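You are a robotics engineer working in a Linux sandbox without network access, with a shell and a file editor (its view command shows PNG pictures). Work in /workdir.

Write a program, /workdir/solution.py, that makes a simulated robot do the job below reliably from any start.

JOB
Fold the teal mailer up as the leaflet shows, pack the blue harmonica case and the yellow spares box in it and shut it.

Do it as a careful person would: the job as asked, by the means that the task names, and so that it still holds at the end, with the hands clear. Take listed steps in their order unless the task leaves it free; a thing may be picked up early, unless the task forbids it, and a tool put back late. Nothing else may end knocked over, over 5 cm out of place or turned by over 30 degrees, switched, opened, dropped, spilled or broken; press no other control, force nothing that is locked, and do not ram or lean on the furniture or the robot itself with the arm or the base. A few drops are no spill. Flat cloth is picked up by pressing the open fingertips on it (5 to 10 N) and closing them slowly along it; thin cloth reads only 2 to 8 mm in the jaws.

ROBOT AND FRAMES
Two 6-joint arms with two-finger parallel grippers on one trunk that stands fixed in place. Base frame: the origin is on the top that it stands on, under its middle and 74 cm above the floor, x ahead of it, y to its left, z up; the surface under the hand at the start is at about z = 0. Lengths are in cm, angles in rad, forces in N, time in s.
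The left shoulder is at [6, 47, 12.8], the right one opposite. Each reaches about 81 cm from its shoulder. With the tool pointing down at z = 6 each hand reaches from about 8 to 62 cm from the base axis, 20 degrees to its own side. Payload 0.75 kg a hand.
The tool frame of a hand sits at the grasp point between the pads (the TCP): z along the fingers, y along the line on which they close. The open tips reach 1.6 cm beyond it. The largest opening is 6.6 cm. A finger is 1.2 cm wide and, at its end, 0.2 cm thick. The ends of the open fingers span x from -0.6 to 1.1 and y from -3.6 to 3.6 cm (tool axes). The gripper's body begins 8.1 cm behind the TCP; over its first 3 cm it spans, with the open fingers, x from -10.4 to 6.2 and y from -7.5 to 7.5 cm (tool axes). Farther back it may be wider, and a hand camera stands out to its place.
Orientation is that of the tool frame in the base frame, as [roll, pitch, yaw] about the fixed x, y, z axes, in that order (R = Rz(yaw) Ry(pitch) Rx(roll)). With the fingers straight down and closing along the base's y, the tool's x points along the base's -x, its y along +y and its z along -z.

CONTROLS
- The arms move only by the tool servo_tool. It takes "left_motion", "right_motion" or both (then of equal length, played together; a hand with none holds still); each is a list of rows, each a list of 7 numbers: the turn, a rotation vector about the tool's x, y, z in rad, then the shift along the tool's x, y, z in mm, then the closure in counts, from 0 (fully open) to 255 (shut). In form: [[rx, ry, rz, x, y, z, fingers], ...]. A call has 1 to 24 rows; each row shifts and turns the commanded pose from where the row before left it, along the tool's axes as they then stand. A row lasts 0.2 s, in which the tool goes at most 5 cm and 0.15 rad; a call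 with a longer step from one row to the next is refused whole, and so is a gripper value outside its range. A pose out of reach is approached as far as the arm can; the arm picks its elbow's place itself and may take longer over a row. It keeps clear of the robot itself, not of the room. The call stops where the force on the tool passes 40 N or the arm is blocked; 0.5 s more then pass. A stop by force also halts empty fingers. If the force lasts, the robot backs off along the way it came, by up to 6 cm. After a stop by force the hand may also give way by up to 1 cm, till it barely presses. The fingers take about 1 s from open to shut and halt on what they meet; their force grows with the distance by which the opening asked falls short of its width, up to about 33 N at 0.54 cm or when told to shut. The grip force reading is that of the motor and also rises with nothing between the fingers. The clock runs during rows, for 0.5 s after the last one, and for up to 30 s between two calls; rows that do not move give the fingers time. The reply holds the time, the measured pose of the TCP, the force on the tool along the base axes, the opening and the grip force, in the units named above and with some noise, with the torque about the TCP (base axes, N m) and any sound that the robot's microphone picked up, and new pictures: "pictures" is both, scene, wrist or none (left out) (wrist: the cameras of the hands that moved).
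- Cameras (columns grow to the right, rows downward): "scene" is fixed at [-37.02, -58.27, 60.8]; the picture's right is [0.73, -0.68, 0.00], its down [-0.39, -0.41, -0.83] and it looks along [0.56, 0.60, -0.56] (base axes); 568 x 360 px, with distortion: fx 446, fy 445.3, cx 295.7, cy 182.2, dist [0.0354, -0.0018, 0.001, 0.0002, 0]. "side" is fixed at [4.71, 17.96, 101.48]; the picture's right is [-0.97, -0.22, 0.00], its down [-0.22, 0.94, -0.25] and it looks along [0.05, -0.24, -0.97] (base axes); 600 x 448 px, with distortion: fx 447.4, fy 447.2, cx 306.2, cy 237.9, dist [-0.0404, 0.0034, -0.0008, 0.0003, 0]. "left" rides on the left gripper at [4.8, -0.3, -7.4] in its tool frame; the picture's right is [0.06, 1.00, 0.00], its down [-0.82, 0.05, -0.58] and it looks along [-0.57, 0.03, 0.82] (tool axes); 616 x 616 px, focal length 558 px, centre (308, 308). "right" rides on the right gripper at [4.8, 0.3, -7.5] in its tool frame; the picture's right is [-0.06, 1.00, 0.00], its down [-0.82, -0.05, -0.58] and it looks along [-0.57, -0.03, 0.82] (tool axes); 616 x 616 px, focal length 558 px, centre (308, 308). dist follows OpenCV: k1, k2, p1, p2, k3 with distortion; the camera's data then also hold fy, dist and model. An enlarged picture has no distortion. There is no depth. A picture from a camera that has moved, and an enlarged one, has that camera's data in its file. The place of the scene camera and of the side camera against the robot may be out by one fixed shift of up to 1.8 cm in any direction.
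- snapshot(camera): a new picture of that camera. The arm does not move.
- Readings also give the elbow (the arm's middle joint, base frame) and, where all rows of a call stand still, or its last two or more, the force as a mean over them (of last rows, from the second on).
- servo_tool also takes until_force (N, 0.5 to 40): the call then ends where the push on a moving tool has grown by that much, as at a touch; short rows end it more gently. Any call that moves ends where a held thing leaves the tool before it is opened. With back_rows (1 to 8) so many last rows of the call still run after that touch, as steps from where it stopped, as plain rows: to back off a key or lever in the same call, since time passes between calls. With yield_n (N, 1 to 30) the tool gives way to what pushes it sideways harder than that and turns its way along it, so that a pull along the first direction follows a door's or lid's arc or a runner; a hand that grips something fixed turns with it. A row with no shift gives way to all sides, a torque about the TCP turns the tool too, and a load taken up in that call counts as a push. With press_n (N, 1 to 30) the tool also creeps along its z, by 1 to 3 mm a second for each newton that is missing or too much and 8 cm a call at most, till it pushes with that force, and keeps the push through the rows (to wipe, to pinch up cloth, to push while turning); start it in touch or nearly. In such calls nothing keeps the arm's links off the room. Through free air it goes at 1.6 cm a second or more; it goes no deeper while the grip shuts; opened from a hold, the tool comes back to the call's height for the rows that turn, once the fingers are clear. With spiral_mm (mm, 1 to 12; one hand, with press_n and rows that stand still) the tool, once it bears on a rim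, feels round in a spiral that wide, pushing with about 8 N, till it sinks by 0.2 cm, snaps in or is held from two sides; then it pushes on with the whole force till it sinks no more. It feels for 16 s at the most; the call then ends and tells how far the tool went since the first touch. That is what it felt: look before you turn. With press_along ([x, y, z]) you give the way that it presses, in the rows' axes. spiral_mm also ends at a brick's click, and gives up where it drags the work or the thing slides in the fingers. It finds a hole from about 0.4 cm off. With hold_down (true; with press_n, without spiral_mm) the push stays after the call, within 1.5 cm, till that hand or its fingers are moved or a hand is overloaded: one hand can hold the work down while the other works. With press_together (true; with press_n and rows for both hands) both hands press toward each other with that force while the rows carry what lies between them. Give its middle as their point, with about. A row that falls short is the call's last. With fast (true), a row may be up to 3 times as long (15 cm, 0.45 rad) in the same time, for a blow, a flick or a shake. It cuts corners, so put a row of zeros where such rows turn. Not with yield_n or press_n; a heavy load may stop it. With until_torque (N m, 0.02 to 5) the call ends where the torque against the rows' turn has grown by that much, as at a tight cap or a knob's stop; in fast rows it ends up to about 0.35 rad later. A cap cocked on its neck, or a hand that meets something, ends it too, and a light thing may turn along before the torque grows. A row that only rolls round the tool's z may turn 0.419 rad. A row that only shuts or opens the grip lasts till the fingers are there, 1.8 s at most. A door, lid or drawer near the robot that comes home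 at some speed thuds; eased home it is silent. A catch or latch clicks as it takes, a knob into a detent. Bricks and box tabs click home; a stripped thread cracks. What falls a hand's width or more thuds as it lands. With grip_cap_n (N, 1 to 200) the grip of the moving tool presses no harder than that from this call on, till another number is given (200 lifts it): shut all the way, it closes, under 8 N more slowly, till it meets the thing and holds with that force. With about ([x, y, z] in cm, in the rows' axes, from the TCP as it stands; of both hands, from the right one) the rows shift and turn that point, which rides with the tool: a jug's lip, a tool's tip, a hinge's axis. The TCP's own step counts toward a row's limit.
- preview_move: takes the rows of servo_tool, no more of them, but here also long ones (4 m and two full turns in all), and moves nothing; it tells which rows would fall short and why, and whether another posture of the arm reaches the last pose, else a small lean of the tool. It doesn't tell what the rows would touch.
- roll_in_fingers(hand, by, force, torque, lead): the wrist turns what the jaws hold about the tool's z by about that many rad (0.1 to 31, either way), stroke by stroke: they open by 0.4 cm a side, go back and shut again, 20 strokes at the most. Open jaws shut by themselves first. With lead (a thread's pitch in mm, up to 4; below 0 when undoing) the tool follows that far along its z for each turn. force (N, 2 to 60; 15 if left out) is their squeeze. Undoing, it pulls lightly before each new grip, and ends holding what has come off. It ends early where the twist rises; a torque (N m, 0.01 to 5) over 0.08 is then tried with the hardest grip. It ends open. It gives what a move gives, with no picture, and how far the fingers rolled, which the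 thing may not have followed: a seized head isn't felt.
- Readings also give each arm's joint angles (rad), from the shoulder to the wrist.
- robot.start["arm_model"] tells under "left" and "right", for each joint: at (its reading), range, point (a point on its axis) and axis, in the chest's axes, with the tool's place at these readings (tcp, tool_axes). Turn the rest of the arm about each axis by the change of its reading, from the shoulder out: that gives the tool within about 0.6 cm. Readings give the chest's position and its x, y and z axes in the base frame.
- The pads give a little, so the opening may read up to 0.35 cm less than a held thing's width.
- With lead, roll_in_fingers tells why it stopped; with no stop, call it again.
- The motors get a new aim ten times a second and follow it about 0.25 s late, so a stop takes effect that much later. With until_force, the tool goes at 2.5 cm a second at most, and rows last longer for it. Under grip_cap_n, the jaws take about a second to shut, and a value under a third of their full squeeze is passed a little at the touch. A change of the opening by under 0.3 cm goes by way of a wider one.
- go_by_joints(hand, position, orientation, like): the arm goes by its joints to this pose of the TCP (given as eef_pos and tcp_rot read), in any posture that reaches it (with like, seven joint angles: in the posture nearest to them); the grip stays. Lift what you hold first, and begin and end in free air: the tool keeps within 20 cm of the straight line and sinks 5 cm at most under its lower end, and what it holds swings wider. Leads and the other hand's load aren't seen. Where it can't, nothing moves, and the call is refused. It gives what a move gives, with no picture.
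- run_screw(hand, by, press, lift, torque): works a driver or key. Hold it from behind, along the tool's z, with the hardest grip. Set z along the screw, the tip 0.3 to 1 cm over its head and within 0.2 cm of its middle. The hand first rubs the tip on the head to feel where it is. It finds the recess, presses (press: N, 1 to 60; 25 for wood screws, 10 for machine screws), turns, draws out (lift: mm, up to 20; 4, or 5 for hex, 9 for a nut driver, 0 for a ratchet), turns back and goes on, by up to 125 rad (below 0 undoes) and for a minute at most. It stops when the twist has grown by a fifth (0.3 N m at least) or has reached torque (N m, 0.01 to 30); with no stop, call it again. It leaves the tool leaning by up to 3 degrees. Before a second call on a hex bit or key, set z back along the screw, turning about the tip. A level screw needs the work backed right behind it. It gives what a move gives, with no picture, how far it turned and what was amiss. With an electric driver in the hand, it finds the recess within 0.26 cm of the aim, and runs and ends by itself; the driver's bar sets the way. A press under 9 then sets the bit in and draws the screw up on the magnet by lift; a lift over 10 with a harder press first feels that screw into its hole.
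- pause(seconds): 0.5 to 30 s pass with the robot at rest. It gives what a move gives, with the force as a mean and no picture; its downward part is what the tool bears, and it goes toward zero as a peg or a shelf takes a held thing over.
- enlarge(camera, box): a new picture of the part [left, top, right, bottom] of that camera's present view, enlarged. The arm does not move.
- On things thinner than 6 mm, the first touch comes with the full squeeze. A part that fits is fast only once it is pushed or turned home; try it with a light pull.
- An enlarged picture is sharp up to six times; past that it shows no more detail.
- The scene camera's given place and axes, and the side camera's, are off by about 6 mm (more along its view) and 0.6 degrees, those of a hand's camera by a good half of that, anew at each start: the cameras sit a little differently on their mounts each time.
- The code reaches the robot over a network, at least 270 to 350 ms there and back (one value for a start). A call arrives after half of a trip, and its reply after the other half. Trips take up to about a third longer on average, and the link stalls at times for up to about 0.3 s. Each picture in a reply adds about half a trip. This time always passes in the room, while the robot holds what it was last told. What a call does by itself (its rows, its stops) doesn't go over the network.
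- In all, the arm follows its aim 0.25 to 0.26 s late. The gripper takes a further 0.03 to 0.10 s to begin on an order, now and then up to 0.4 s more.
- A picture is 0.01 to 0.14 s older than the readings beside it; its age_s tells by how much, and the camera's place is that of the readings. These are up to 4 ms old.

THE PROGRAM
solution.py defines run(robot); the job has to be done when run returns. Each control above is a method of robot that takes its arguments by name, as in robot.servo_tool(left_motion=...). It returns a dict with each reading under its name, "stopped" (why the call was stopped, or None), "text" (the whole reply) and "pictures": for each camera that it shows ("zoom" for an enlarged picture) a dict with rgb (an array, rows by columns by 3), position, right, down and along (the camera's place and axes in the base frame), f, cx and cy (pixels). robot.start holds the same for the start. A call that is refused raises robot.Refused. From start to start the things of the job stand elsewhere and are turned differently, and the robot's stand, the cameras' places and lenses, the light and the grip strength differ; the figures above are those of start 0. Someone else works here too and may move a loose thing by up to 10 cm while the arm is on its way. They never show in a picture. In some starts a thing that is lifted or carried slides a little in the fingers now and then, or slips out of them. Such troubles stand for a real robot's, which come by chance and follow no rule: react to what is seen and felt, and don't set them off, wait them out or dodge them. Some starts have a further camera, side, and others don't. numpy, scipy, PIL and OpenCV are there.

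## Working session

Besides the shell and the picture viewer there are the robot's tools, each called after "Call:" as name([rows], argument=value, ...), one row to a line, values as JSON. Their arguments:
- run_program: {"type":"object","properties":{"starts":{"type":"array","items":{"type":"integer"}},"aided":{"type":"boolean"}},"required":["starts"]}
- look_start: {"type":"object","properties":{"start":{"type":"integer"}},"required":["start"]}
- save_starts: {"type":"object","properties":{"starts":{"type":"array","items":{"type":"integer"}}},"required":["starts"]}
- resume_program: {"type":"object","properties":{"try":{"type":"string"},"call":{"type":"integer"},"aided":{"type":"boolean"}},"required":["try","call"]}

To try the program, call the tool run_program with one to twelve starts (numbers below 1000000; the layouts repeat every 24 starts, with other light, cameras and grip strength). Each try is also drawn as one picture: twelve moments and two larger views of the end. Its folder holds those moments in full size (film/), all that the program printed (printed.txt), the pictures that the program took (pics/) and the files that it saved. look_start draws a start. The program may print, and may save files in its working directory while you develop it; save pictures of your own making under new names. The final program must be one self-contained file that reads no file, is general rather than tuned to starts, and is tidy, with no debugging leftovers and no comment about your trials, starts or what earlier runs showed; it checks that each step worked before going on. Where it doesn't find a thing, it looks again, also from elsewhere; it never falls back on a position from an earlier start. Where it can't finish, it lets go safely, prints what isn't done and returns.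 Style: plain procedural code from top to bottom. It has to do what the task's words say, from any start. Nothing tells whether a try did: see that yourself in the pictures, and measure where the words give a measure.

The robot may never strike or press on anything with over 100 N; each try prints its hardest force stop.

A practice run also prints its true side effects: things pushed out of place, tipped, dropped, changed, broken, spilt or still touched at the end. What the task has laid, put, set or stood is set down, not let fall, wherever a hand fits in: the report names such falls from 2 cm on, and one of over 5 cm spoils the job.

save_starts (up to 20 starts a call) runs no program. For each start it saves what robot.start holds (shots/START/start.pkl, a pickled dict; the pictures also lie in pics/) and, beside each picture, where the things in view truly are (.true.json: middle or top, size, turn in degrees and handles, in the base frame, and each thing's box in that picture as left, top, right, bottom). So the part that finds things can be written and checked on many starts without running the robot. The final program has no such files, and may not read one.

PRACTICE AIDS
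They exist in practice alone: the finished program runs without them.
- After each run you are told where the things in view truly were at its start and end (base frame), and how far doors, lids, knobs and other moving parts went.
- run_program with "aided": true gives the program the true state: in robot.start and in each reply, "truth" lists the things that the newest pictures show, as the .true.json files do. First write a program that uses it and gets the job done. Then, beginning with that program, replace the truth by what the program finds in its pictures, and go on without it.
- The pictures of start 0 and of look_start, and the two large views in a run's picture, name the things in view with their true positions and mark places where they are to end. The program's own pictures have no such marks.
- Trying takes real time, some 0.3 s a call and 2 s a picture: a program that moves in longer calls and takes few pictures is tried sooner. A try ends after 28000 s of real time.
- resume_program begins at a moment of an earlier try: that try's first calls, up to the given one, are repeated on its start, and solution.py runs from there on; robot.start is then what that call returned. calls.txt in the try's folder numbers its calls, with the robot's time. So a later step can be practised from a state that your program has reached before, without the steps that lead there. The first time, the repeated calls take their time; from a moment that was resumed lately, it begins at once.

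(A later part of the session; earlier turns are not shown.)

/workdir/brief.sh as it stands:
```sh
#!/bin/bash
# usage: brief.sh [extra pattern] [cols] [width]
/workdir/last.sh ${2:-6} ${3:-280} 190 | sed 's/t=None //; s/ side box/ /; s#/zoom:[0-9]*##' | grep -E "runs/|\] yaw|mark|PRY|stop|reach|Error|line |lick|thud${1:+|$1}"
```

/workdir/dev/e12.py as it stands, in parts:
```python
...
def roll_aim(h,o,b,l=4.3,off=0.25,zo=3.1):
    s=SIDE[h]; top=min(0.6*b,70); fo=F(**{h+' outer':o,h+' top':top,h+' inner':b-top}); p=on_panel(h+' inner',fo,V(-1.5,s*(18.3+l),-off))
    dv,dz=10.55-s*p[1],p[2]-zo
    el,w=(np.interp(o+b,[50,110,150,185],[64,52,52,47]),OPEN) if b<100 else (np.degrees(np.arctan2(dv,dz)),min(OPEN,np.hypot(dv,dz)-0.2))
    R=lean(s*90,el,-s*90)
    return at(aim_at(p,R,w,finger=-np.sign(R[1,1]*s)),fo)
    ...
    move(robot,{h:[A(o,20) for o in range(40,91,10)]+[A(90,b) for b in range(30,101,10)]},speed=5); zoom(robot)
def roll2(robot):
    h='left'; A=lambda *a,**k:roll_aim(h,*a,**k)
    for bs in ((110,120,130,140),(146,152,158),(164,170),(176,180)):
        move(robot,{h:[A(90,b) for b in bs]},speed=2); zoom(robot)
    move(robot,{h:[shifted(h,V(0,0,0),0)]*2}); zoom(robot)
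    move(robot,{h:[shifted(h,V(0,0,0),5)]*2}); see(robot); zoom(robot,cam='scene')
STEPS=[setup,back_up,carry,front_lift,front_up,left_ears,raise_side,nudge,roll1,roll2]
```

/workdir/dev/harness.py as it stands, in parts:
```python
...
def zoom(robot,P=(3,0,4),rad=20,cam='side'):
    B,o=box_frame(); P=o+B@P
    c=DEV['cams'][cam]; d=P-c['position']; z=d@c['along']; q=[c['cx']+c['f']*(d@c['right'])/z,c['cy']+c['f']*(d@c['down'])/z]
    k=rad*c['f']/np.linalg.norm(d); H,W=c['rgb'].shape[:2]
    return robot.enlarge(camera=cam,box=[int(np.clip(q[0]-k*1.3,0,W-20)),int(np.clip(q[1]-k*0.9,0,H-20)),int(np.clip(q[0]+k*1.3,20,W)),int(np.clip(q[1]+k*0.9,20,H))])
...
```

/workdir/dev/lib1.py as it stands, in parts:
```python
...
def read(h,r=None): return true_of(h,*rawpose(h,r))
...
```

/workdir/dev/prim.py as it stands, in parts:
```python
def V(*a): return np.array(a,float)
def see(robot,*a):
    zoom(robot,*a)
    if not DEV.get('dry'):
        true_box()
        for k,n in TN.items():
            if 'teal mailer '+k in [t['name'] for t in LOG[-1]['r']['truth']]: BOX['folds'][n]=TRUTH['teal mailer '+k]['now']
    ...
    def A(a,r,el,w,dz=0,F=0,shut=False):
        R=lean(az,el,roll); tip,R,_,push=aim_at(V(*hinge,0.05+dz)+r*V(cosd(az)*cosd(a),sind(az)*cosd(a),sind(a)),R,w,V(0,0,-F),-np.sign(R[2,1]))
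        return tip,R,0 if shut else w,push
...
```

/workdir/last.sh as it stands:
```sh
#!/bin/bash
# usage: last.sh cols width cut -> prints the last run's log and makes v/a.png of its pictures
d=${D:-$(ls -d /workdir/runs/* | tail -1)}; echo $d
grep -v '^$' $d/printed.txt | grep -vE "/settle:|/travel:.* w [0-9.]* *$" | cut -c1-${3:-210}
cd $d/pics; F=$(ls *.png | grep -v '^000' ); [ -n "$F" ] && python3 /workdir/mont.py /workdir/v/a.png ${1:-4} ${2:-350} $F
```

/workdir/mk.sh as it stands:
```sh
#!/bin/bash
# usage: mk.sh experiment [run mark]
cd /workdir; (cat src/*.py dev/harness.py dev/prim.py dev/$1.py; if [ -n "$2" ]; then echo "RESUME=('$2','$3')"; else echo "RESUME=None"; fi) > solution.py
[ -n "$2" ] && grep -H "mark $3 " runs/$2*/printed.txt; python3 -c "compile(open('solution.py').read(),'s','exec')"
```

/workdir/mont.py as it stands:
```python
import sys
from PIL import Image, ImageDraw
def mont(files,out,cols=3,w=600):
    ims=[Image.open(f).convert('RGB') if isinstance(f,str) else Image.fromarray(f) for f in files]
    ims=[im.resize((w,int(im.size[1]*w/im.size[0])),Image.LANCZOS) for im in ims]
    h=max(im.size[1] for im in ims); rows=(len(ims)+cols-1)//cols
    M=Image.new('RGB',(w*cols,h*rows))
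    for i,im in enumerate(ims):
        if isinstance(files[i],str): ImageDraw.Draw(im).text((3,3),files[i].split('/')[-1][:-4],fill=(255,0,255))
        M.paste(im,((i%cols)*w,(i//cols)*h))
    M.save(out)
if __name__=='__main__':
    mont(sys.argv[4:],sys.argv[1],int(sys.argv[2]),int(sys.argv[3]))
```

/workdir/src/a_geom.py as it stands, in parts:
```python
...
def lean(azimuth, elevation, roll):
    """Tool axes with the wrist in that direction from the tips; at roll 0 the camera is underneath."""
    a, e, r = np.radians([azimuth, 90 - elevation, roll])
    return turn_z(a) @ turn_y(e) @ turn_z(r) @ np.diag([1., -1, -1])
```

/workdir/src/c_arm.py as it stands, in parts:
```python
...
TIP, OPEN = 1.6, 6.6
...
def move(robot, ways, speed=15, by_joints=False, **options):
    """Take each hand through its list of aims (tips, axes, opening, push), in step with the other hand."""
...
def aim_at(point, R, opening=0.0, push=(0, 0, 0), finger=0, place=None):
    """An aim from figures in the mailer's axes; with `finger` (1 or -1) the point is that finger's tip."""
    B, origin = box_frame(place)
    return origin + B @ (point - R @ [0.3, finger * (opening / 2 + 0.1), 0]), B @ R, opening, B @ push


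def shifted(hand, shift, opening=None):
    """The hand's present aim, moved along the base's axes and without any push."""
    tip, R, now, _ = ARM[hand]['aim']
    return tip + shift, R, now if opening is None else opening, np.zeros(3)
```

Call:
resume_program(try="033_start9", call=124, aided=true)

```text
start 9: the program ran to its end; ended at 281 s after 17 calls; force stops 0; side effects: harp mailer front is still touched; harp mailer left inner is still touched; picture: runs/034_start9/film.png
truly, at the start (base frame, cm): teal mailer middle [12.3, -14.1, 0.2], turned -93.0 degrees; blue harmonica case middle [12.8, 26.3, 1.8], turned -109.0 degrees; teal mailer inside top [12.7, -14.2, 0.3], turned -93.0 degrees; yellow spares box middle [6.0, 28.7, 1.3], turned -109.0 degrees; teal mailer left lid wing middle [31.2, -3.1, 0.2], turned to 0.0 degrees (shut 90.0, open 0.0); teal mailer lid middle [30.7, -15.0, 0.2], turned to -0.0 degrees (shut 90.0, open 0.0); teal mailer tuck flap middle [39.5, -15.5, 0.2], turned to -0.0 degrees (shut 90.0, open 0.0); teal mailer left back ear middle [22.0, -2.1, 0.2], turned to 0.0 degrees (shut 90.0, open 0.0); mailer leaflet middle [55.9, -16.1, 13.3], turned -106.0 degrees; teal mailer back wall middle [21.6, -14.6, 0.2], turned to -0.0 degrees (shut 90.0, open 0.0); teal mailer right lid wing middle [30.1, -26.9, 0.2], turned to 0.0 degrees (shut 90.0, open 0.0); teal mailer left outer wall middle [13.0, -0.2, 0.2], turned to -0.0 degrees (shut 90.0, open 0.0); teal mailer right back ear middle [20.8, -27.1, 0.2], turned to 0.0 degrees (shut 90.0, open 0.0); teal mailer left wall top middle [13.2, 3.8, 0.2], turned to 0.0 degrees (shut 90.0, open 0.0); teal mailer left inner wall middle [13.4, 7.7, 0.2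], turned to 0.0 degrees (shut 90.0, open 0.0); red patch lead middle [41.2, 24.2, 0.3]
truly, at the end (base frame, cm): teal mailer middle [23.4, -17.8, 0.2], turned -89.0 degrees; blue harmonica case middle [12.8, 26.3, 1.8], turned -109.0 degrees; teal mailer inside top [23.8, -17.8, 0.4], turned -89.0 degrees; yellow spares box middle [6.0, 28.7, 1.3], turned -109.0 degrees; teal mailer left front ear middle [20.2, -7.8, 3.8], turned to 89.4 degrees (shut 90.0, open 0.0); teal mailer left outer wall middle [23.3, -7.4, 4.0], turned to 88.2 degrees (shut 90.0, open 0.0); teal mailer left inner wall middle [23.4, -10.0, 4.7], turned to 63.9 degrees (shut 90.0, open 0.0); teal mailer left wall top middle [23.4, -7.6, 7.6], turned to 83.0 degrees (shut 90.0, open 0.0); teal mailer left back ear middle [26.7, -7.8, 3.9], turned to 89.3 degrees (shut 90.0, open 0.0); teal mailer right front ear middle [16.9, -30.2, 3.7], turned to -22.8 degrees (shut 90.0, open 0.0); teal mailer front wall middle [17.8, -17.9, 3.9], turned to 89.6 degrees (shut 90.0, open 0.0); teal mailer right outer wall middle [23.6, -31.8, 0.2], turned to 0.6 degrees (shut 90.0, open 0.0); teal mailer left lid wing middle [29.8, -5.9, 13.0], turned to 1.4 degrees (shut 90.0, open 0.0); teal mailer back wall middle [29.4, -17.8, 3.9], turned to 86.0 degrees (shut 90.0, open 0.0); teal mailer right back ear middle [30.1, -30.2, 3.6], turned to -14.1 degrees (shut 90.0, open 0.0); teal mailer right wall top middle [23.6, -35.8, 0.2], turned to 0.7 degrees (shut 90.0, open 0.0)
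truly, parts that move: teal mailer left lid wing turns from 90 (shut) to 0 (open) degrees: 0 at the start, 0 to 3.2 on the way, 1.4 at the end; teal mailer lid turns from 90 (shut) to 0 (open) degrees: -0 at the start, -0.3 to 0.9 on the way, 0.9 at the end; teal mailer tuck flap turns from 90 (shut) to 0 (open) degrees: -0 at the start, -0 to -0 on the way, -0 at the end; teal mailer left back ear turns from 90 (shut) to 0 (open) degrees: 0 at the start, -16.6 to 144.4 on the way, 89.3 at the end; teal mailer back wall turns from 90 (shut) to 0 (open) degrees: -0 at the start, -0 to 89.5 on the way, 86 at the end; teal mailer right lid wing turns from 90 (shut) to 0 (open) degrees: 0 at the start, 0 to 0.2 on the way, 0.2 at the end; teal mailer left outer wall turns from 90 (shut) to 0 (open) degrees: -0 at the start, -0.1 to 90.5 on the way, 88.2 at the end; teal mailer right back ear turns from 90 (shut) to 0 (open) degrees: 0 at the start, -14.3 to 0 on the way, -14.1 at the end
```

```bash
cd /workdir && ./brief.sh "roll[12]:" 4 400 | cut -c1-170
```

```text
/workdir/runs/034_start9
126 t=265.4 roll1:611 | l -1.4 8.1 6.8 e 1 1 16 F 2 -2 7 w 6.55 
127 t=267.2 roll1:611 | l -1.3 8.0 5.2 e 2 0 -0 F -6 18 2 w 6.27 
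128 roll1 [23.5, -18.0, 0.2] yaw0 BW=85 FW=90 LBE=94 LFE=100 LIW=34 LOW=90 LWT=64 RBE=-14 RFE=-23
=== mark roll1 at call 128
129 t=269.9 roll2:615 | l -1.2 8.5 3.9 e 3 -1 0 F 4 -10 2 w 4.23 stopped in row 5 (left hand): the held thing left the tool; the commanded pose is now the measured one
130 roll2 [23.6, -18.1, 0.2] yaw-1 BW=86 FW=90 LBE=93 LFE=97 LIW=41 LOW=90 LWT=96 RBE=-14 RFE=-23
131 t=272.2 roll2:615 | l -1.2 9.2 3.3 e 3 -0 -1 F 6 -19 2 w 2.94 stopped in row 4 (left hand): the held thing left the tool; the commanded pose is now the measured one
132 roll2 [23.6, -18.0, 0.2] yaw0 BW=86 FW=90 LBE=90 LFE=92 LIW=58 LOW=90 LWT=98 RBE=-14 RFE=-23
133 t=274.0 roll2:615 | l -1.4 9.6 3.4 e 1 -0 1 F -7 22 -6 w 2.13 
134 roll2 [23.5, -17.8, 0.3] yaw0 tilt1 BW=86 FW=90 LBE=89 LFE=90 LIW=65 LOW=89 LWT=98 RBE=-14 RFE=-23
135 t=276.3 roll2:615 | l -1.5 9.8 3.4 e -0 -2 2 F 8 -27 -1 w 1.88 
136 roll2 [23.4, -17.8, 0.2] yaw1 BW=86 FW=90 LBE=89 LFE=90 LIW=80 LOW=89 LWT=87 RBE=-14 RFE=-23
137 t=278.0 roll2:616 | l -1.6 9.8 3.5 e -1 -2 2 F 7 -27 -1 w 1.88 
138 roll2 [23.4, -17.8, 0.2] yaw1 BW=86 FW=90 LBE=89 LFE=90 LIW=81 LOW=89 LWT=86 RBE=-14 RFE=-23
139 t=279.8 roll2:617 | l -1.6 9.9 3.4 e -1 -1 2 F 0 -4 -4 w 4.98 
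140 see [23.4, -17.8, 0.2] yaw1 BW=86 FW=90 LBE=89 LFE=89 LIW=64 LOW=88 LWT=83 RBE=-14 RFE=-23
141 roll2 scene box[23.4, -17.8, 0.2] yaw1 BW=86 FW=90 LBE=89 LFE=89 LIW=64 LOW=88 LWT=83 RBE=-14 RFE=-23
=== mark roll2 at call 141
```

```bash
cd /workdir/runs/034*/pics; python3 /workdir/mont.py /workdir/v/a.png 3 500 $(ls *.png | grep -v ^000 | tail -3); cd /workdir; python3 - <<'E'
import pickle,glob
L=pickle.load(open(glob.glob('runs/034*/log.pkl')[0],'rb'))
for e in L:
    if 'r' in e and e['n'] in (135,137): print(e['r']['left_grip_force'],e['r']['left_tcp_rot'],e['r']['right_ft_force'])
    if 'r' in e and e['n'] in (138,):
        for t in e['r']['truth']:
            if 'left' in t['name'] or t['name']=='teal mailer': print(t['name'],t['centre'],t.get('pivot'),t.get('handles'))
E
```

```text
21.9 [2.862, 0.029, 0.0] [-1.2, 0.1, 0.5]
21.7 [2.861, 0.032, -0.002] [-1.4, 1.5, 1.0]
teal mailer [23.4, -17.8, 0.2] None None
teal mailer left front ear [20.1, -7.8, 3.9] [17.6, -7.9, 4.1] [[22.0, -7.8, 3.5]]
teal mailer left outer wall [23.3, -7.4, 4.0] [23.2, -7.4, 0.3] None
teal mailer left inner wall [23.3, -8.9, 4.2] [23.3, -8.0, 7.7] [[23.3, -9.6, 1.4]]
teal mailer left wall top [23.3, -7.7, 7.6] [23.3, -7.4, 7.6] None
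teal mailer left back ear [26.6, -7.7, 4.0] [29.2, -7.7, 4.0] [[24.7, -7.7, 3.7]]
teal mailer left lid wing [29.7, -5.8, 13.0] [29.8, -8.5, 12.9] [[29.6, -3.0, 14.1]]
```

View /workdir/v/a.png

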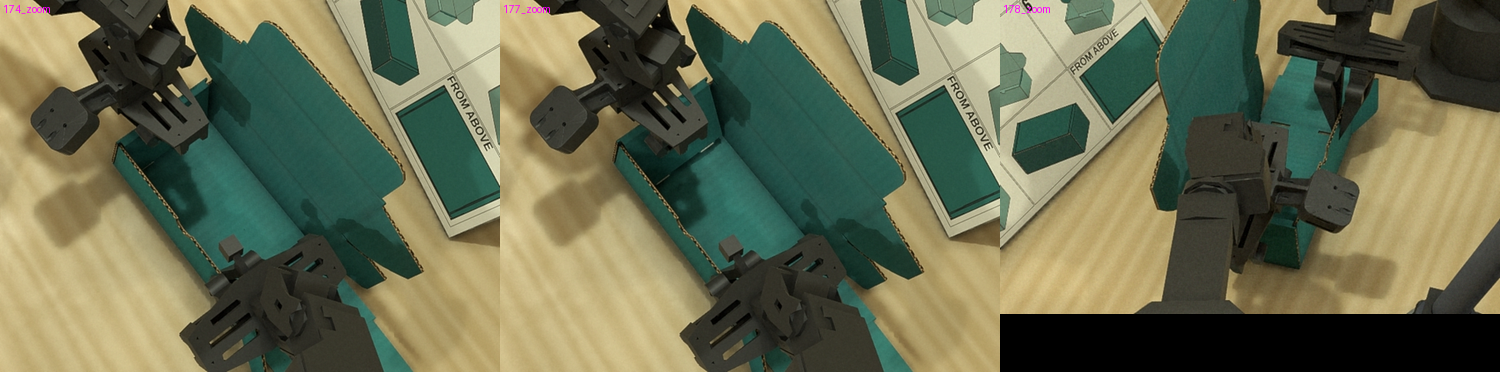

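```bash
cd /workdir && python3 - <<'E'
s=open('dev/e12.py').read()
i=s.index("def roll2")
s=s[:i]+'''def roll2(robot):
    h='left'; s=1; A=lambda *a,**k:roll_aim(h,*a,**k)
    for bs in ((110,120,130,140),(146,152,158),(164,170)):
        move(robot,{h:[A(90,b) for b in bs]},speed=2)
    zoom(robot)
    C=lambda el,w,z=3.2:aim_at(V(-1.5,s*9.95,z),lean(s*90,el,-s*90),w)
    for el in (85,93):
        move(robot,{h:[C(el,0)]*2},speed=2); zoom(robot)
    move(robot,{h:[C(93,4.5)]*3}); zoom(robot)
    move(robot,{h:[C(93,0)]*3}); zoom(robot)
    move(robot,{h:[C(93,5)]*3}); see(robot)
STEPS=[setup,back_up,carry,front_lift,front_up,left_ears,raise_side,nudge,roll1,roll2]
'''
open('dev/e12.py','w').write(s)
E
./mk.sh e12 034 roll1
```

```text
runs/034_start9/printed.txt:=== mark roll1 at call 128
```

Call:
resume_program(try="034_start9", call=128, aided=true)

```text
start 9: the program ran to its end; ended at 283 s after 14 calls; force stops 0; side effects: harp mailer front is still touched; harp mailer left inner is still touched; picture: runs/035_start9/film.png
truly, at the start (base frame, cm): teal mailer middle [12.3, -14.1, 0.2], turned -93.0 degrees; blue harmonica case middle [12.8, 26.3, 1.8], turned -109.0 degrees; teal mailer inside top [12.7, -14.2, 0.3], turned -93.0 degrees; yellow spares box middle [6.0, 28.7, 1.3], turned -109.0 degrees; teal mailer left lid wing middle [31.2, -3.1, 0.2], turned to 0.0 degrees (shut 90.0, open 0.0); teal mailer lid middle [30.7, -15.0, 0.2], turned to -0.0 degrees (shut 90.0, open 0.0); teal mailer tuck flap middle [39.5, -15.5, 0.2], turned to -0.0 degrees (shut 90.0, open 0.0); teal mailer left back ear middle [22.0, -2.1, 0.2], turned to 0.0 degrees (shut 90.0, open 0.0); mailer leaflet middle [55.9, -16.1, 13.3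], turned -106.0 degrees; teal mailer back wall middle [21.6, -14.6, 0.2], turned to -0.0 degrees (shut 90.0, open 0.0); teal mailer right lid wing middle [30.1, -26.9, 0.2], turned to 0.0 degrees (shut 90.0, open 0.0); teal mailer left outer wall middle [13.0, -0.2, 0.2], turned to -0.0 degrees (shut 90.0, open 0.0); teal mailer right back ear middle [20.8, -27.1, 0.2], turned to 0.0 degrees (shut 90.0, open 0.0); teal mailer left wall top middle [13.2, 3.8, 0.2], turned to 0.0 degrees (shut 90.0, open 0.0); teal mailer left inner wall middle [13.4, 7.7, 0.2], turned to 0.0 degrees (shut 90.0, open 0.0); red patch lead middle [41.2, 24.2, 0.3]
truly, at the end (base frame, cm): teal mailer middle [23.4, -17.8, 0.2], turned -89.0 degrees; blue harmonica case middle [12.8, 26.3, 1.8], turned -109.0 degrees; teal mailer inside top [23.8, -17.8, 0.3], turned -89.0 degrees; yellow spares box middle [6.0, 28.7, 1.3], turned -109.0 degrees; teal mailer left front ear middle [20.1, -7.9, 3.7], turned to 89.5 degrees (shut 90.0, open 0.0); teal mailer left outer wall middle [23.2, -7.5, 3.8], turned to 88.9 degrees (shut 90.0, open 0.0); teal mailer left inner wall middle [23.3, -9.6, 4.2], turned to 67.4 degrees (shut 90.0, open 0.0); teal mailer left wall top middle [23.2, -7.7, 7.5], turned to 89.1 degrees (shut 90.0, open 0.0); teal mailer left back ear middle [26.6, -7.8, 3.8], turned to 89.4 degrees (shut 90.0, open 0.0); teal mailer right front ear middle [17.0, -30.3, 3.7], turned to -22.8 degrees (shut 90.0, open 0.0); teal mailer front wall middle [17.7, -18.0, 3.8], turned to 89.6 degrees (shut 90.0, open 0.0); teal mailer right outer wall middle [23.7, -31.8, 0.2], turned to 0.4 degrees (shut 90.0, open 0.0); teal mailer left lid wing middle [29.7, -5.8, 12.9], turned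 to 1.4 degrees (shut 90.0, open 0.0); teal mailer back wall middle [29.4, -17.7, 3.8], turned to 85.7 degrees (shut 90.0, open 0.0); teal mailer right back ear middle [30.2, -30.2, 3.6], turned to -14.1 degrees (shut 90.0, open 0.0); teal mailer right wall top middle [23.8, -35.8, 0.2], turned to 0.7 degrees (shut 90.0, open 0.0)
truly, parts that move: teal mailer left lid wing turns from 90 (shut) to 0 (open) degrees: 0 at the start, 0 to 1.4 on the way, 1.4 at the end; teal mailer lid turns from 90 (shut) to 0 (open) degrees: -0 at the start, -0 to 0.9 on the way, 0.9 at the end; teal mailer tuck flap turns from 90 (shut) to 0 (open) degrees: -0 at the start, -0 to -0 on the way, -0 at the end; teal mailer left back ear turns from 90 (shut) to 0 (open) degrees: 0 at the start, 0 to 93.6 on the way, 89.4 at the end; teal mailer back wall turns from 90 (shut) to 0 (open) degrees: -0 at the start, -0 to 88 on the way, 85.7 at the end; teal mailer right lid wing turns from 90 (shut) to 0 (open) degrees: 0 at the start, 0 to 0.2 on the way, 0.2 at the end; teal mailer left outer wall turns from 90 (shut) to 0 (open) degrees: -0 at the start, -0 to 90.5 on the way, 88.9 at the end; teal mailer right back ear turns from 90 (shut) to 0 (open) degrees: 0 at the start, -14.1 to 0 on the way, -14.1 at the end
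```

```bash
cd /workdir && ./brief.sh "roll[12]:" 4 400 | cut -c1-170
```

```text
/workdir/runs/035_start9
129 t=269.9 roll2:615 | l -1.2 8.5 3.9 e 3 -1 1 F 4 -8 0 w 4.20 stopped in row 5 (left hand): the held thing left the tool; the commanded pose is now the measured one
130 t=271.2 roll2:615 | l -1.2 8.8 3.8 e 3 -4 4 F 4 -13 5 w 3.61 stopped in row 2 (left hand): the held thing left the tool; the commanded pose is now the measured one
131 t=272.6 roll2:615 | l -1.2 9.5 3.4 e 3 -1 1 F -6 22 1 w 2.04 
132 roll2 [23.6, -18.0, 0.2] yaw0 BW=86 FW=90 LBE=89 LFE=90 LIW=66 LOW=89 LWT=97 RBE=-14 RFE=-23
133 t=274.6 roll2:619 | l -1.5 9.6 3.6 e 0 -3 4 F -6 23 0 w 1.99 
134 roll2 [23.5, -17.9, 0.2] yaw1 BW=86 FW=90 LBE=89 LFE=90 LIW=66 LOW=89 LWT=97 RBE=-14 RFE=-23
135 t=276.6 roll2:619 | l -1.4 9.7 3.7 e 1 -2 5 F -8 28 1 w 2.02 
136 roll2 [23.5, -17.9, 0.2] yaw0 BW=86 FW=90 LBE=89 LFE=90 LIW=66 LOW=89 LWT=96 RBE=-14 RFE=-23
137 t=278.5 roll2:620 | l -1.5 9.9 3.1 e -0 -1 -1 F 4 -9 6 w 4.51 
138 roll2 [23.5, -17.9, 0.2] yaw0 BW=86 FW=90 LBE=89 LFE=90 LIW=58 LOW=89 LWT=96 RBE=-14 RFE=-23
139 t=280.5 roll2:621 | l -1.7 9.8 2.8 e -2 -2 -4 F 2 -9 5 w 2.10 
140 roll2 [23.4, -17.8, 0.2] yaw1 BW=86 FW=90 LBE=90 LFE=90 LIW=79 LOW=90 LWT=87 RBE=-14 RFE=-23
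141 t=282.5 roll2:622 | l -1.8 10.0 2.4 e -3 1 -8 F 4 -12 3 w 4.98 
142 see [23.4, -17.8, 0.2] yaw1 BW=86 FW=90 LBE=89 LFE=90 LIW=67 LOW=89 LWT=89 RBE=-14 RFE=-23
=== mark roll2 at call 142
```

```bash
cd /workdir && python3 - <<'E'
s=open('dev/e12.py').read()
i=s.index("def roll2")
s=s[:i]+'''def roll2(robot):
    h='left'; s=1; A=lambda *a,**k:roll_aim(h,*a,**k)
    for bs in ((110,120,130,140),(146,152,158),(162,)):
        move(robot,{h:[A(90,b) for b in bs]},speed=2)
    zoom(robot)
    def C(el,w,z=1.3,shut=False):
        R=lean(s*90,el,-s*90); a=aim_at(V(-1.3,s*10.6,z),R,w,finger=np.sign(R[1,1]*s)); return a[0],a[1],0 if shut else w,a[3]
    move(robot,{h:[C(75,OPEN,3.1)]*2+[C(90,OPEN,3.1),C(90,OPEN)]},speed=5); zoom(robot)
    for ws in ((5.5,4.5,3.5),(2.5,1.8)):
        move(robot,{h:[C(90,w) for w in ws]},speed=2); zoom(robot)
    move(robot,{h:[C(90,0.9,shut=True)]*2},speed=2); zoom(robot)
    move(robot,{h:[C(97,0.9,0.9,shut=True)]*2},speed=2); zoom(robot)
    move(robot,{h:[C(90,0.9,0.9,shut=True)]*2},speed=2); zoom(robot)
    move(robot,{h:[shifted(h,V(0,0,0),5)]*3}); see(robot)
STEPS=[setup,back_up,carry,front_lift,front_up,left_ears,raise_side,nudge,roll1,roll2]
'''
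open('dev/e12.py','w').write(s)
E
./mk.sh e12 034 roll1
```

```text
runs/034_start9/printed.txt:=== mark roll1 at call 128
```

Call:
resume_program(try="034_start9", call=128, aided=true)

```text
start 9: the program ran to its end; ended at 290 s after 18 calls; force stops 0; side effects: harp mailer front is still touched; picture: runs/036_start9/film.png
truly, at the start (base frame, cm): teal mailer middle [12.3, -14.1, 0.2], turned -93.0 degrees; blue harmonica case middle [12.8, 26.3, 1.8], turned -109.0 degrees; teal mailer inside top [12.7, -14.2, 0.3], turned -93.0 degrees; yellow spares box middle [6.0, 28.7, 1.3], turned -109.0 degrees; teal mailer left lid wing middle [31.2, -3.1, 0.2], turned to 0.0 degrees (shut 90.0, open 0.0); teal mailer lid middle [30.7, -15.0, 0.2], turned to -0.0 degrees (shut 90.0, open 0.0); teal mailer tuck flap middle [39.5, -15.5, 0.2], turned to -0.0 degrees (shut 90.0, open 0.0); teal mailer left back ear middle [22.0, -2.1, 0.2], turned to 0.0 degrees (shut 90.0, open 0.0); mailer leaflet middle [55.9, -16.1, 13.3], turned -106.0 degrees; teal mailer back wall middle [21.6, -14.6, 0.2], turned to -0.0 degrees (shut 90.0, open 0.0); teal mailer right lid wing middle [30.1, -26.9, 0.2], turned to 0.0 degrees (shut 90.0, open 0.0); teal mailer left outer wall middle [13.0, -0.2, 0.2], turned to -0.0 degrees (shut 90.0, open 0.0); teal mailer right back ear middle [20.8, -27.1, 0.2], turned to 0.0 degrees (shut 90.0, open 0.0); teal mailer left wall top middle [13.2, 3.8, 0.2], turned to 0.0 degrees (shut 90.0, open 0.0); teal mailer left inner wall middle [13.4, 7.7, 0.2], turned to 0.0 degrees (shut 90.0, open 0.0); red patch lead middle [41.2, 24.2, 0.3]
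truly, at the end (base frame, cm): teal mailer middle [23.8, -18.3, 0.2], turned -91.0 degrees; blue harmonica case middle [12.8, 26.3, 1.8], turned -109.0 degrees; teal mailer inside top [24.2, -18.3, 0.3], turned -91.0 degrees; yellow spares box middle [6.0, 28.7, 1.3], turned -109.0 degrees; teal mailer left front ear middle [20.9, -8.2, 3.7], turned to 89.5 degrees (shut 90.0, open 0.0); teal mailer left outer wall middle [24.0, -7.9, 3.8], turned to 89.7 degrees (shut 90.0, open 0.0); teal mailer left inner wall middle [24.0, -8.6, 4.0], turned to 99.5 degrees (shut 90.0, open 0.0); teal mailer left wall top middle [24.0, -8.2, 7.5], turned to 79.8 degrees (shut 90.0, open 0.0); teal mailer left back ear middle [27.4, -8.3, 3.8], turned to 89.5 degrees (shut 90.0, open 0.0); teal mailer right front ear middle [16.9, -30.4, 3.7], turned to -22.8 degrees (shut 90.0, open 0.0); teal mailer front wall middle [18.1, -18.1, 3.8], turned to 89.7 degrees (shut 90.0, open 0.0); teal mailer right outer wall middle [23.5, -32.3, 0.2], turned to 0.3 degrees (shut 90.0, open 0.0); teal mailer back wall middle [29.7, -18.4, 3.8], turned to 85.7 degrees (shut 90.0, open 0.0); teal mailer left lid wing middle [30.5, -6.5, 12.9], turned to 1.4 degrees (shut 90.0, open 0.0); teal mailer right back ear middle [30.1, -30.8, 3.6], turned to -14.0 degrees (shut 90.0, open 0.0); teal mailer right wall top middle [23.5, -36.2, 0.2], turned to 0.7 degrees (shut 90.0, open 0.0)
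truly, parts that move: teal mailer left lid wing turns from 90 (shut) to 0 (open) degrees: 0 at the start, 0 to 1.4 on the way, 1.4 at the end; teal mailer lid turns from 90 (shut) to 0 (open) degrees: -0 at the start, -0 to 0.9 on the way, 0.9 at the end; teal mailer tuck flap turns from 90 (shut) to 0 (open) degrees: -0 at the start, -0 to -0 on the way, -0 at the end; teal mailer left back ear turns from 90 (shut) to 0 (open) degrees: 0 at the start, 0 to 93.6 on the way, 89.5 at the end; teal mailer back wall turns from 90 (shut) to 0 (open) degrees: -0 at the start, -0 to 88 on the way, 85.7 at the end; teal mailer right lid wing turns from 90 (shut) to 0 (open) degrees: 0 at the start, 0 to 0.2 on the way, 0.2 at the end; teal mailer left outer wall turns from 90 (shut) to 0 (open) degrees: -0 at the start, -0 to 90.5 on the way, 89.7 at the end; teal mailer right back ear turns from 90 (shut) to 0 (open) degrees: 0 at the start, -14.1 to 0 on the way, -14 at the end
```

```bash
cd /workdir && ./brief.sh "roll[12]:" 4 400 | cut -c1-170
```

```text
/workdir/runs/036_start9
129 t=270.0 roll2:615 | l -1.3 8.5 3.9 e 2 -1 0 F 2 -5 2 w 4.20 stopped in row 5 (left hand): the held thing left the tool; the commanded pose is now the measured one
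130 t=271.2 roll2:615 | l -1.2 8.8 3.5 e 3 -4 1 F 5 -16 2 w 3.84 stopped in row 2 (left hand): the held thing left the tool; the commanded pose is now the measured one
131 t=272.9 roll2:615 | l -1.2 9.4 3.3 e 3 1 -1 F 6 -16 4 w 3.11 stopped in row 2 (left hand): the held thing left the tool; the commanded pose is now the measured one
132 roll2 [23.6, -18.0, 0.2] yaw0 BW=86 FW=90 LBE=90 LFE=90 LIW=62 LOW=89 LWT=98 RBE=-14 RFE=-23
133 t=276.0 roll2:619 | l -1.5 7.4 1.8 e -2 2 5 F -1 8 6 w 6.61 
134 roll2 [23.7, -18.1, 0.2] yaw-1 BW=86 FW=90 LBE=89 LFE=90 LIW=48 LOW=88 LWT=81 RBE=-14 RFE=-23
135 t=278.7 roll2:621 | l -1.0 8.8 1.8 e 3 0 5 F -8 25 -1 w 3.75 stopped in row 6 (left hand): the held thing left the tool; the commanded pose is now the measured one
136 roll2 [23.8, -18.2, 0.2] yaw-1 BW=86 FW=89 LBE=89 LFE=90 LIW=58 LOW=89 LWT=97 RBE=-14 RFE=-23
137 t=280.6 roll2:621 | l -1.0 9.3 1.8 e 3 -3 5 F 10 -29 5 w 2.30 
138 roll2 [23.8, -18.2, 0.2] yaw-1 BW=86 FW=90 LBE=89 LFE=90 LIW=81 LOW=89 LWT=86 RBE=-14 RFE=-23
139 t=283.3 roll2:622 | l -1.1 10.0 1.8 e 2 -1 5 F 1 -0 -0 w 0.84 
140 roll2 [23.7, -18.2, 0.2] yaw-1 BW=86 FW=90 LBE=90 LFE=90 LIW=110 LOW=90 LWT=70 RBE=-14 RFE=-23
141 t=285.5 roll2:623 | l -1.0 9.9 1.8 e 3 -1 9 F -3 17 11 w 0.92 
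142 roll2 [23.8, -18.2, 0.2] yaw-1 BW=86 FW=90 LBE=90 LFE=90 LIW=101 LOW=90 LWT=79 RBE=-14 RFE=-23
143 t=287.6 roll2:624 | l -1.0 9.9 1.7 e 3 -1 8 F 10 -24 12 w 0.87 
144 roll2 [23.8, -18.3, 0.2] yaw-1 BW=86 FW=90 LBE=90 LFE=90 LIW=101 LOW=90 LWT=80 RBE=-14 RFE=-23
145 t=289.6 roll2:625 | l -1.3 10.1 1.0 e 0 1 1 F -6 21 -1 w 5.01 
146 see [23.8, -18.3, 0.2] yaw-1 BW=86 FW=90 LBE=90 LFE=90 LIW=100 LOW=90 LWT=80 RBE=-14 RFE=-23
=== mark roll2 at call 146
```

```bash
cd /workdir && ls && cat mk.sh brief.sh last.sh && wc -l src/* dev/* && cat src/a_geom.py src/b_card.py
```

```text
base.py
brief.sh
dev
dry.py
last.sh
mk.sh
mont.py
old
pics
runs
shots
solution.py
src
start0
v
#!/bin/bash
# usage: mk.sh experiment [run mark]
cd /workdir; (cat src/*.py dev/harness.py dev/prim.py dev/$1.py; if [ -n "$2" ]; then echo "RESUME=('$2','$3')"; else echo "RESUME=None"; fi) > solution.py
[ -n "$2" ] && grep -H "mark $3 " runs/$2*/printed.txt; python3 -c "compile(open('solution.py').read(),'s','exec')"
#!/bin/bash
# usage: brief.sh [extra pattern] [cols] [width]
/workdir/last.sh ${2:-6} ${3:-280} 190 | sed 's/t=None //; s/ side box/ /; s#/zoom:[0-9]*##' | grep -E "runs/|\] yaw|mark|PRY|stop|reach|Error|line |lick|thud${1:+|$1}"
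#!/bin/bash
# usage: last.sh cols width cut -> prints the last run's log and makes v/a.png of its pictures
d=${D:-$(ls -d /workdir/runs/* | tail -1)}; echo $d
grep -v '^$' $d/printed.txt | grep -vE "/settle:|/travel:.* w [0-9.]* *$" | cut -c1-${3:-210}
cd $d/pics; F=$(ls *.png | grep -v '^000' ); [ -n "$F" ] && python3 /workdir/mont.py /workdir/v/a.png ${1:-4} ${2:-350} $F
   61 src/a_geom.py
   66 src/b_card.py
  178 src/c_arm.py
  101 src/d_way.py
   44 dev/box.py
   64 dev/e10.py
   97 dev/e11.py
  111 dev/e12.py
   50 dev/e6.py
   28 dev/e7.py
   32 dev/e8.py
   89 dev/e9.py
   67 dev/harness.py
   26 dev/kin.py
  142 dev/lib1.py
   42 dev/prim.py
 1198 total
"""Folds the teal mailer, packs the two goods into it and shuts it.

Lengths are in cm, angles of the card and the tool in degrees, joint angles in rad.
A hand's position is that of its fingertips. The mailer's own axes are u (toward
the lid), v (to the left of that) and z, from the middle of its floor.
"""
import cv2
import numpy as np
from scipy import ndimage
from scipy.optimize import least_squares
from scipy.sparse.csgraph import dijkstra
from scipy.spatial import ConvexHull, cKDTree
from scipy.spatial.transform import Rotation

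HANDS = ('left', 'right')
SIDE = {'left': 1, 'right': -1}
OTHER = {'left': 'right', 'right': 'left'}


# ---------------------------------------------------------------- geometry

def sind(a):
    return np.sin(np.radians(a))


def cosd(a):
    return np.cos(np.radians(a))


def unit(v):
    return np.asarray(v, float) / np.linalg.norm(v)


def turn_x(a):
    c, s = np.cos(a), np.sin(a)
    return np.array([[1, 0, 0], [0, c, -s], [0, s, c]])


def turn_y(a):
    c, s = np.cos(a), np.sin(a)
    return np.array([[c, 0, s], [0, 1, 0], [-s, 0, c]])


def turn_z(a):
    c, s = np.cos(a), np.sin(a)
    return np.array([[c, -s, 0], [s, c, 0], [0, 0, 1]])


def turn(vector):
    return cv2.Rodrigues(np.array(vector, float))[0]


def turn_between(R0, R1):
    return Rotation.from_matrix(R0.T @ R1).as_rotvec()


def lean(azimuth, elevation, roll):
    """Tool axes with the wrist in that direction from the tips; at roll 0 the camera is underneath."""
    a, e, r = np.radians([azimuth, 90 - elevation, roll])
    return turn_z(a) @ turn_y(e) @ turn_z(r) @ np.diag([1., -1, -1])


# ---------------------------------------------------------------- the card

CARD = 0.3
HALF_U, HALF_V, WALL = 5.65, 10.32, 7.3
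EAR_V, LID_V, LID_U, TUCK_U = 10.0, 9.2, 12.95, 23.92


def mirrored(half):
    return half + [(u, -v) for u, v in half[::-1]]


def oblong(u0, u1, v0, v1):
    return [(u0, v0), (u1, v0), (u1, v1), (u0, v1)]


def cut_panels():
    """name: (parent, point on the crease, axis of the crease, outline), all in the flat blank."""
    panels = {
        'floor': (None, None, None, oblong(-HALF_U, HALF_U, -HALF_V, HALF_V)),
        'front': ('floor', (-HALF_U, 0), (0, 1), mirrored(
            [(-HALF_U, EAR_V), (-LID_U, EAR_V), (-LID_U, 1.1), (-12.2, 0.8), (-11.85, 0.01)])),
        'back': ('floor', (HALF_U, 0), (0, -1), oblong(HALF_U, LID_U, -EAR_V, EAR_V)),
        'lid': ('back', (LID_U, 0), (0, -1), oblong(LID_U, TUCK_U, -LID_V, LID_V)),
        'tuck': ('lid', (TUCK_U, 0), (0, -1), mirrored(
            [(TUCK_U, 8.72), (28.2, 8.72), (29.1, 8.55), (29.85, 8.05), (30.35, 7.3), (30.52, 6.4)]))}
    ear = [(5.95, EAR_V), (5.95, 14.8), (6.35, 15.2), (11.1, 15.2), (12.5, 12.8), (12.7, EAR_V)]
    wing = [(13.2, LID_V), (13.3, 10.1), (13.65, 11.1), (14.25, 12.2), (15.1, 13.3), (16.3, 14.45),
            (17.8, 15.55), (20.95, 15.55), (23.2, LID_V)]
    for side, s in SIDE.items():
        for name, parent, v, outline in (
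                ('back ear', 'back', EAR_V, ear),
                ('front ear', 'front', EAR_V, [(-u, v) for u, v in ear]),
                ('wing', 'lid', LID_V, wing),
                ('outer', 'floor', HALF_V, oblong(-5.75, 5.75, HALF_V, 17.62)),
                ('top', side + ' outer', 17.62, oblong(-5.35, 5.35, 17.62, 18.3)),
                ('inner', side + ' top', 18.3, [(-5.33, 18.3), (5.33, 18.3), (5.05, 25.4), (-5.05, 25.4)])):
            panels[f'{side} {name}'] = (parent, (0, s * v), (s, 0), [(a, s * b) for a, b in outline])
    return panels


PANELS = cut_panels()
HULLS = {name: ConvexHull(panel[3]).equations for name, panel in PANELS.items()}
BOX = {'place': np.zeros(3), 'folds': {}}


def box_frame(place=None):
    x, y, heading = BOX['place'] if place is None else place
    return turn_z(np.radians(heading)), np.array([x, y, 0.])


def panel_frames(folds):
    """For each panel the turn and shift that take it from the flat blank's mid-plane to the mailer's axes."""
    frames = {'floor': (np.eye(3), np.array([0, 0, CARD / 2]))}
    for name, (parent, point, axis, _) in list(PANELS.items())[1:]:
        R, t = frames[parent]
        point = np.array([*point, 0.])
        H = turn(np.radians(folds.get(name, 0)) * np.array([*axis, 0.]))
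        frames[name] = (R @ H, t + R @ (point - H @ point))
    return frames


def on_panel(name, folds, point):
    R, t = panel_frames(folds)[name]
    return R @ point + t
```

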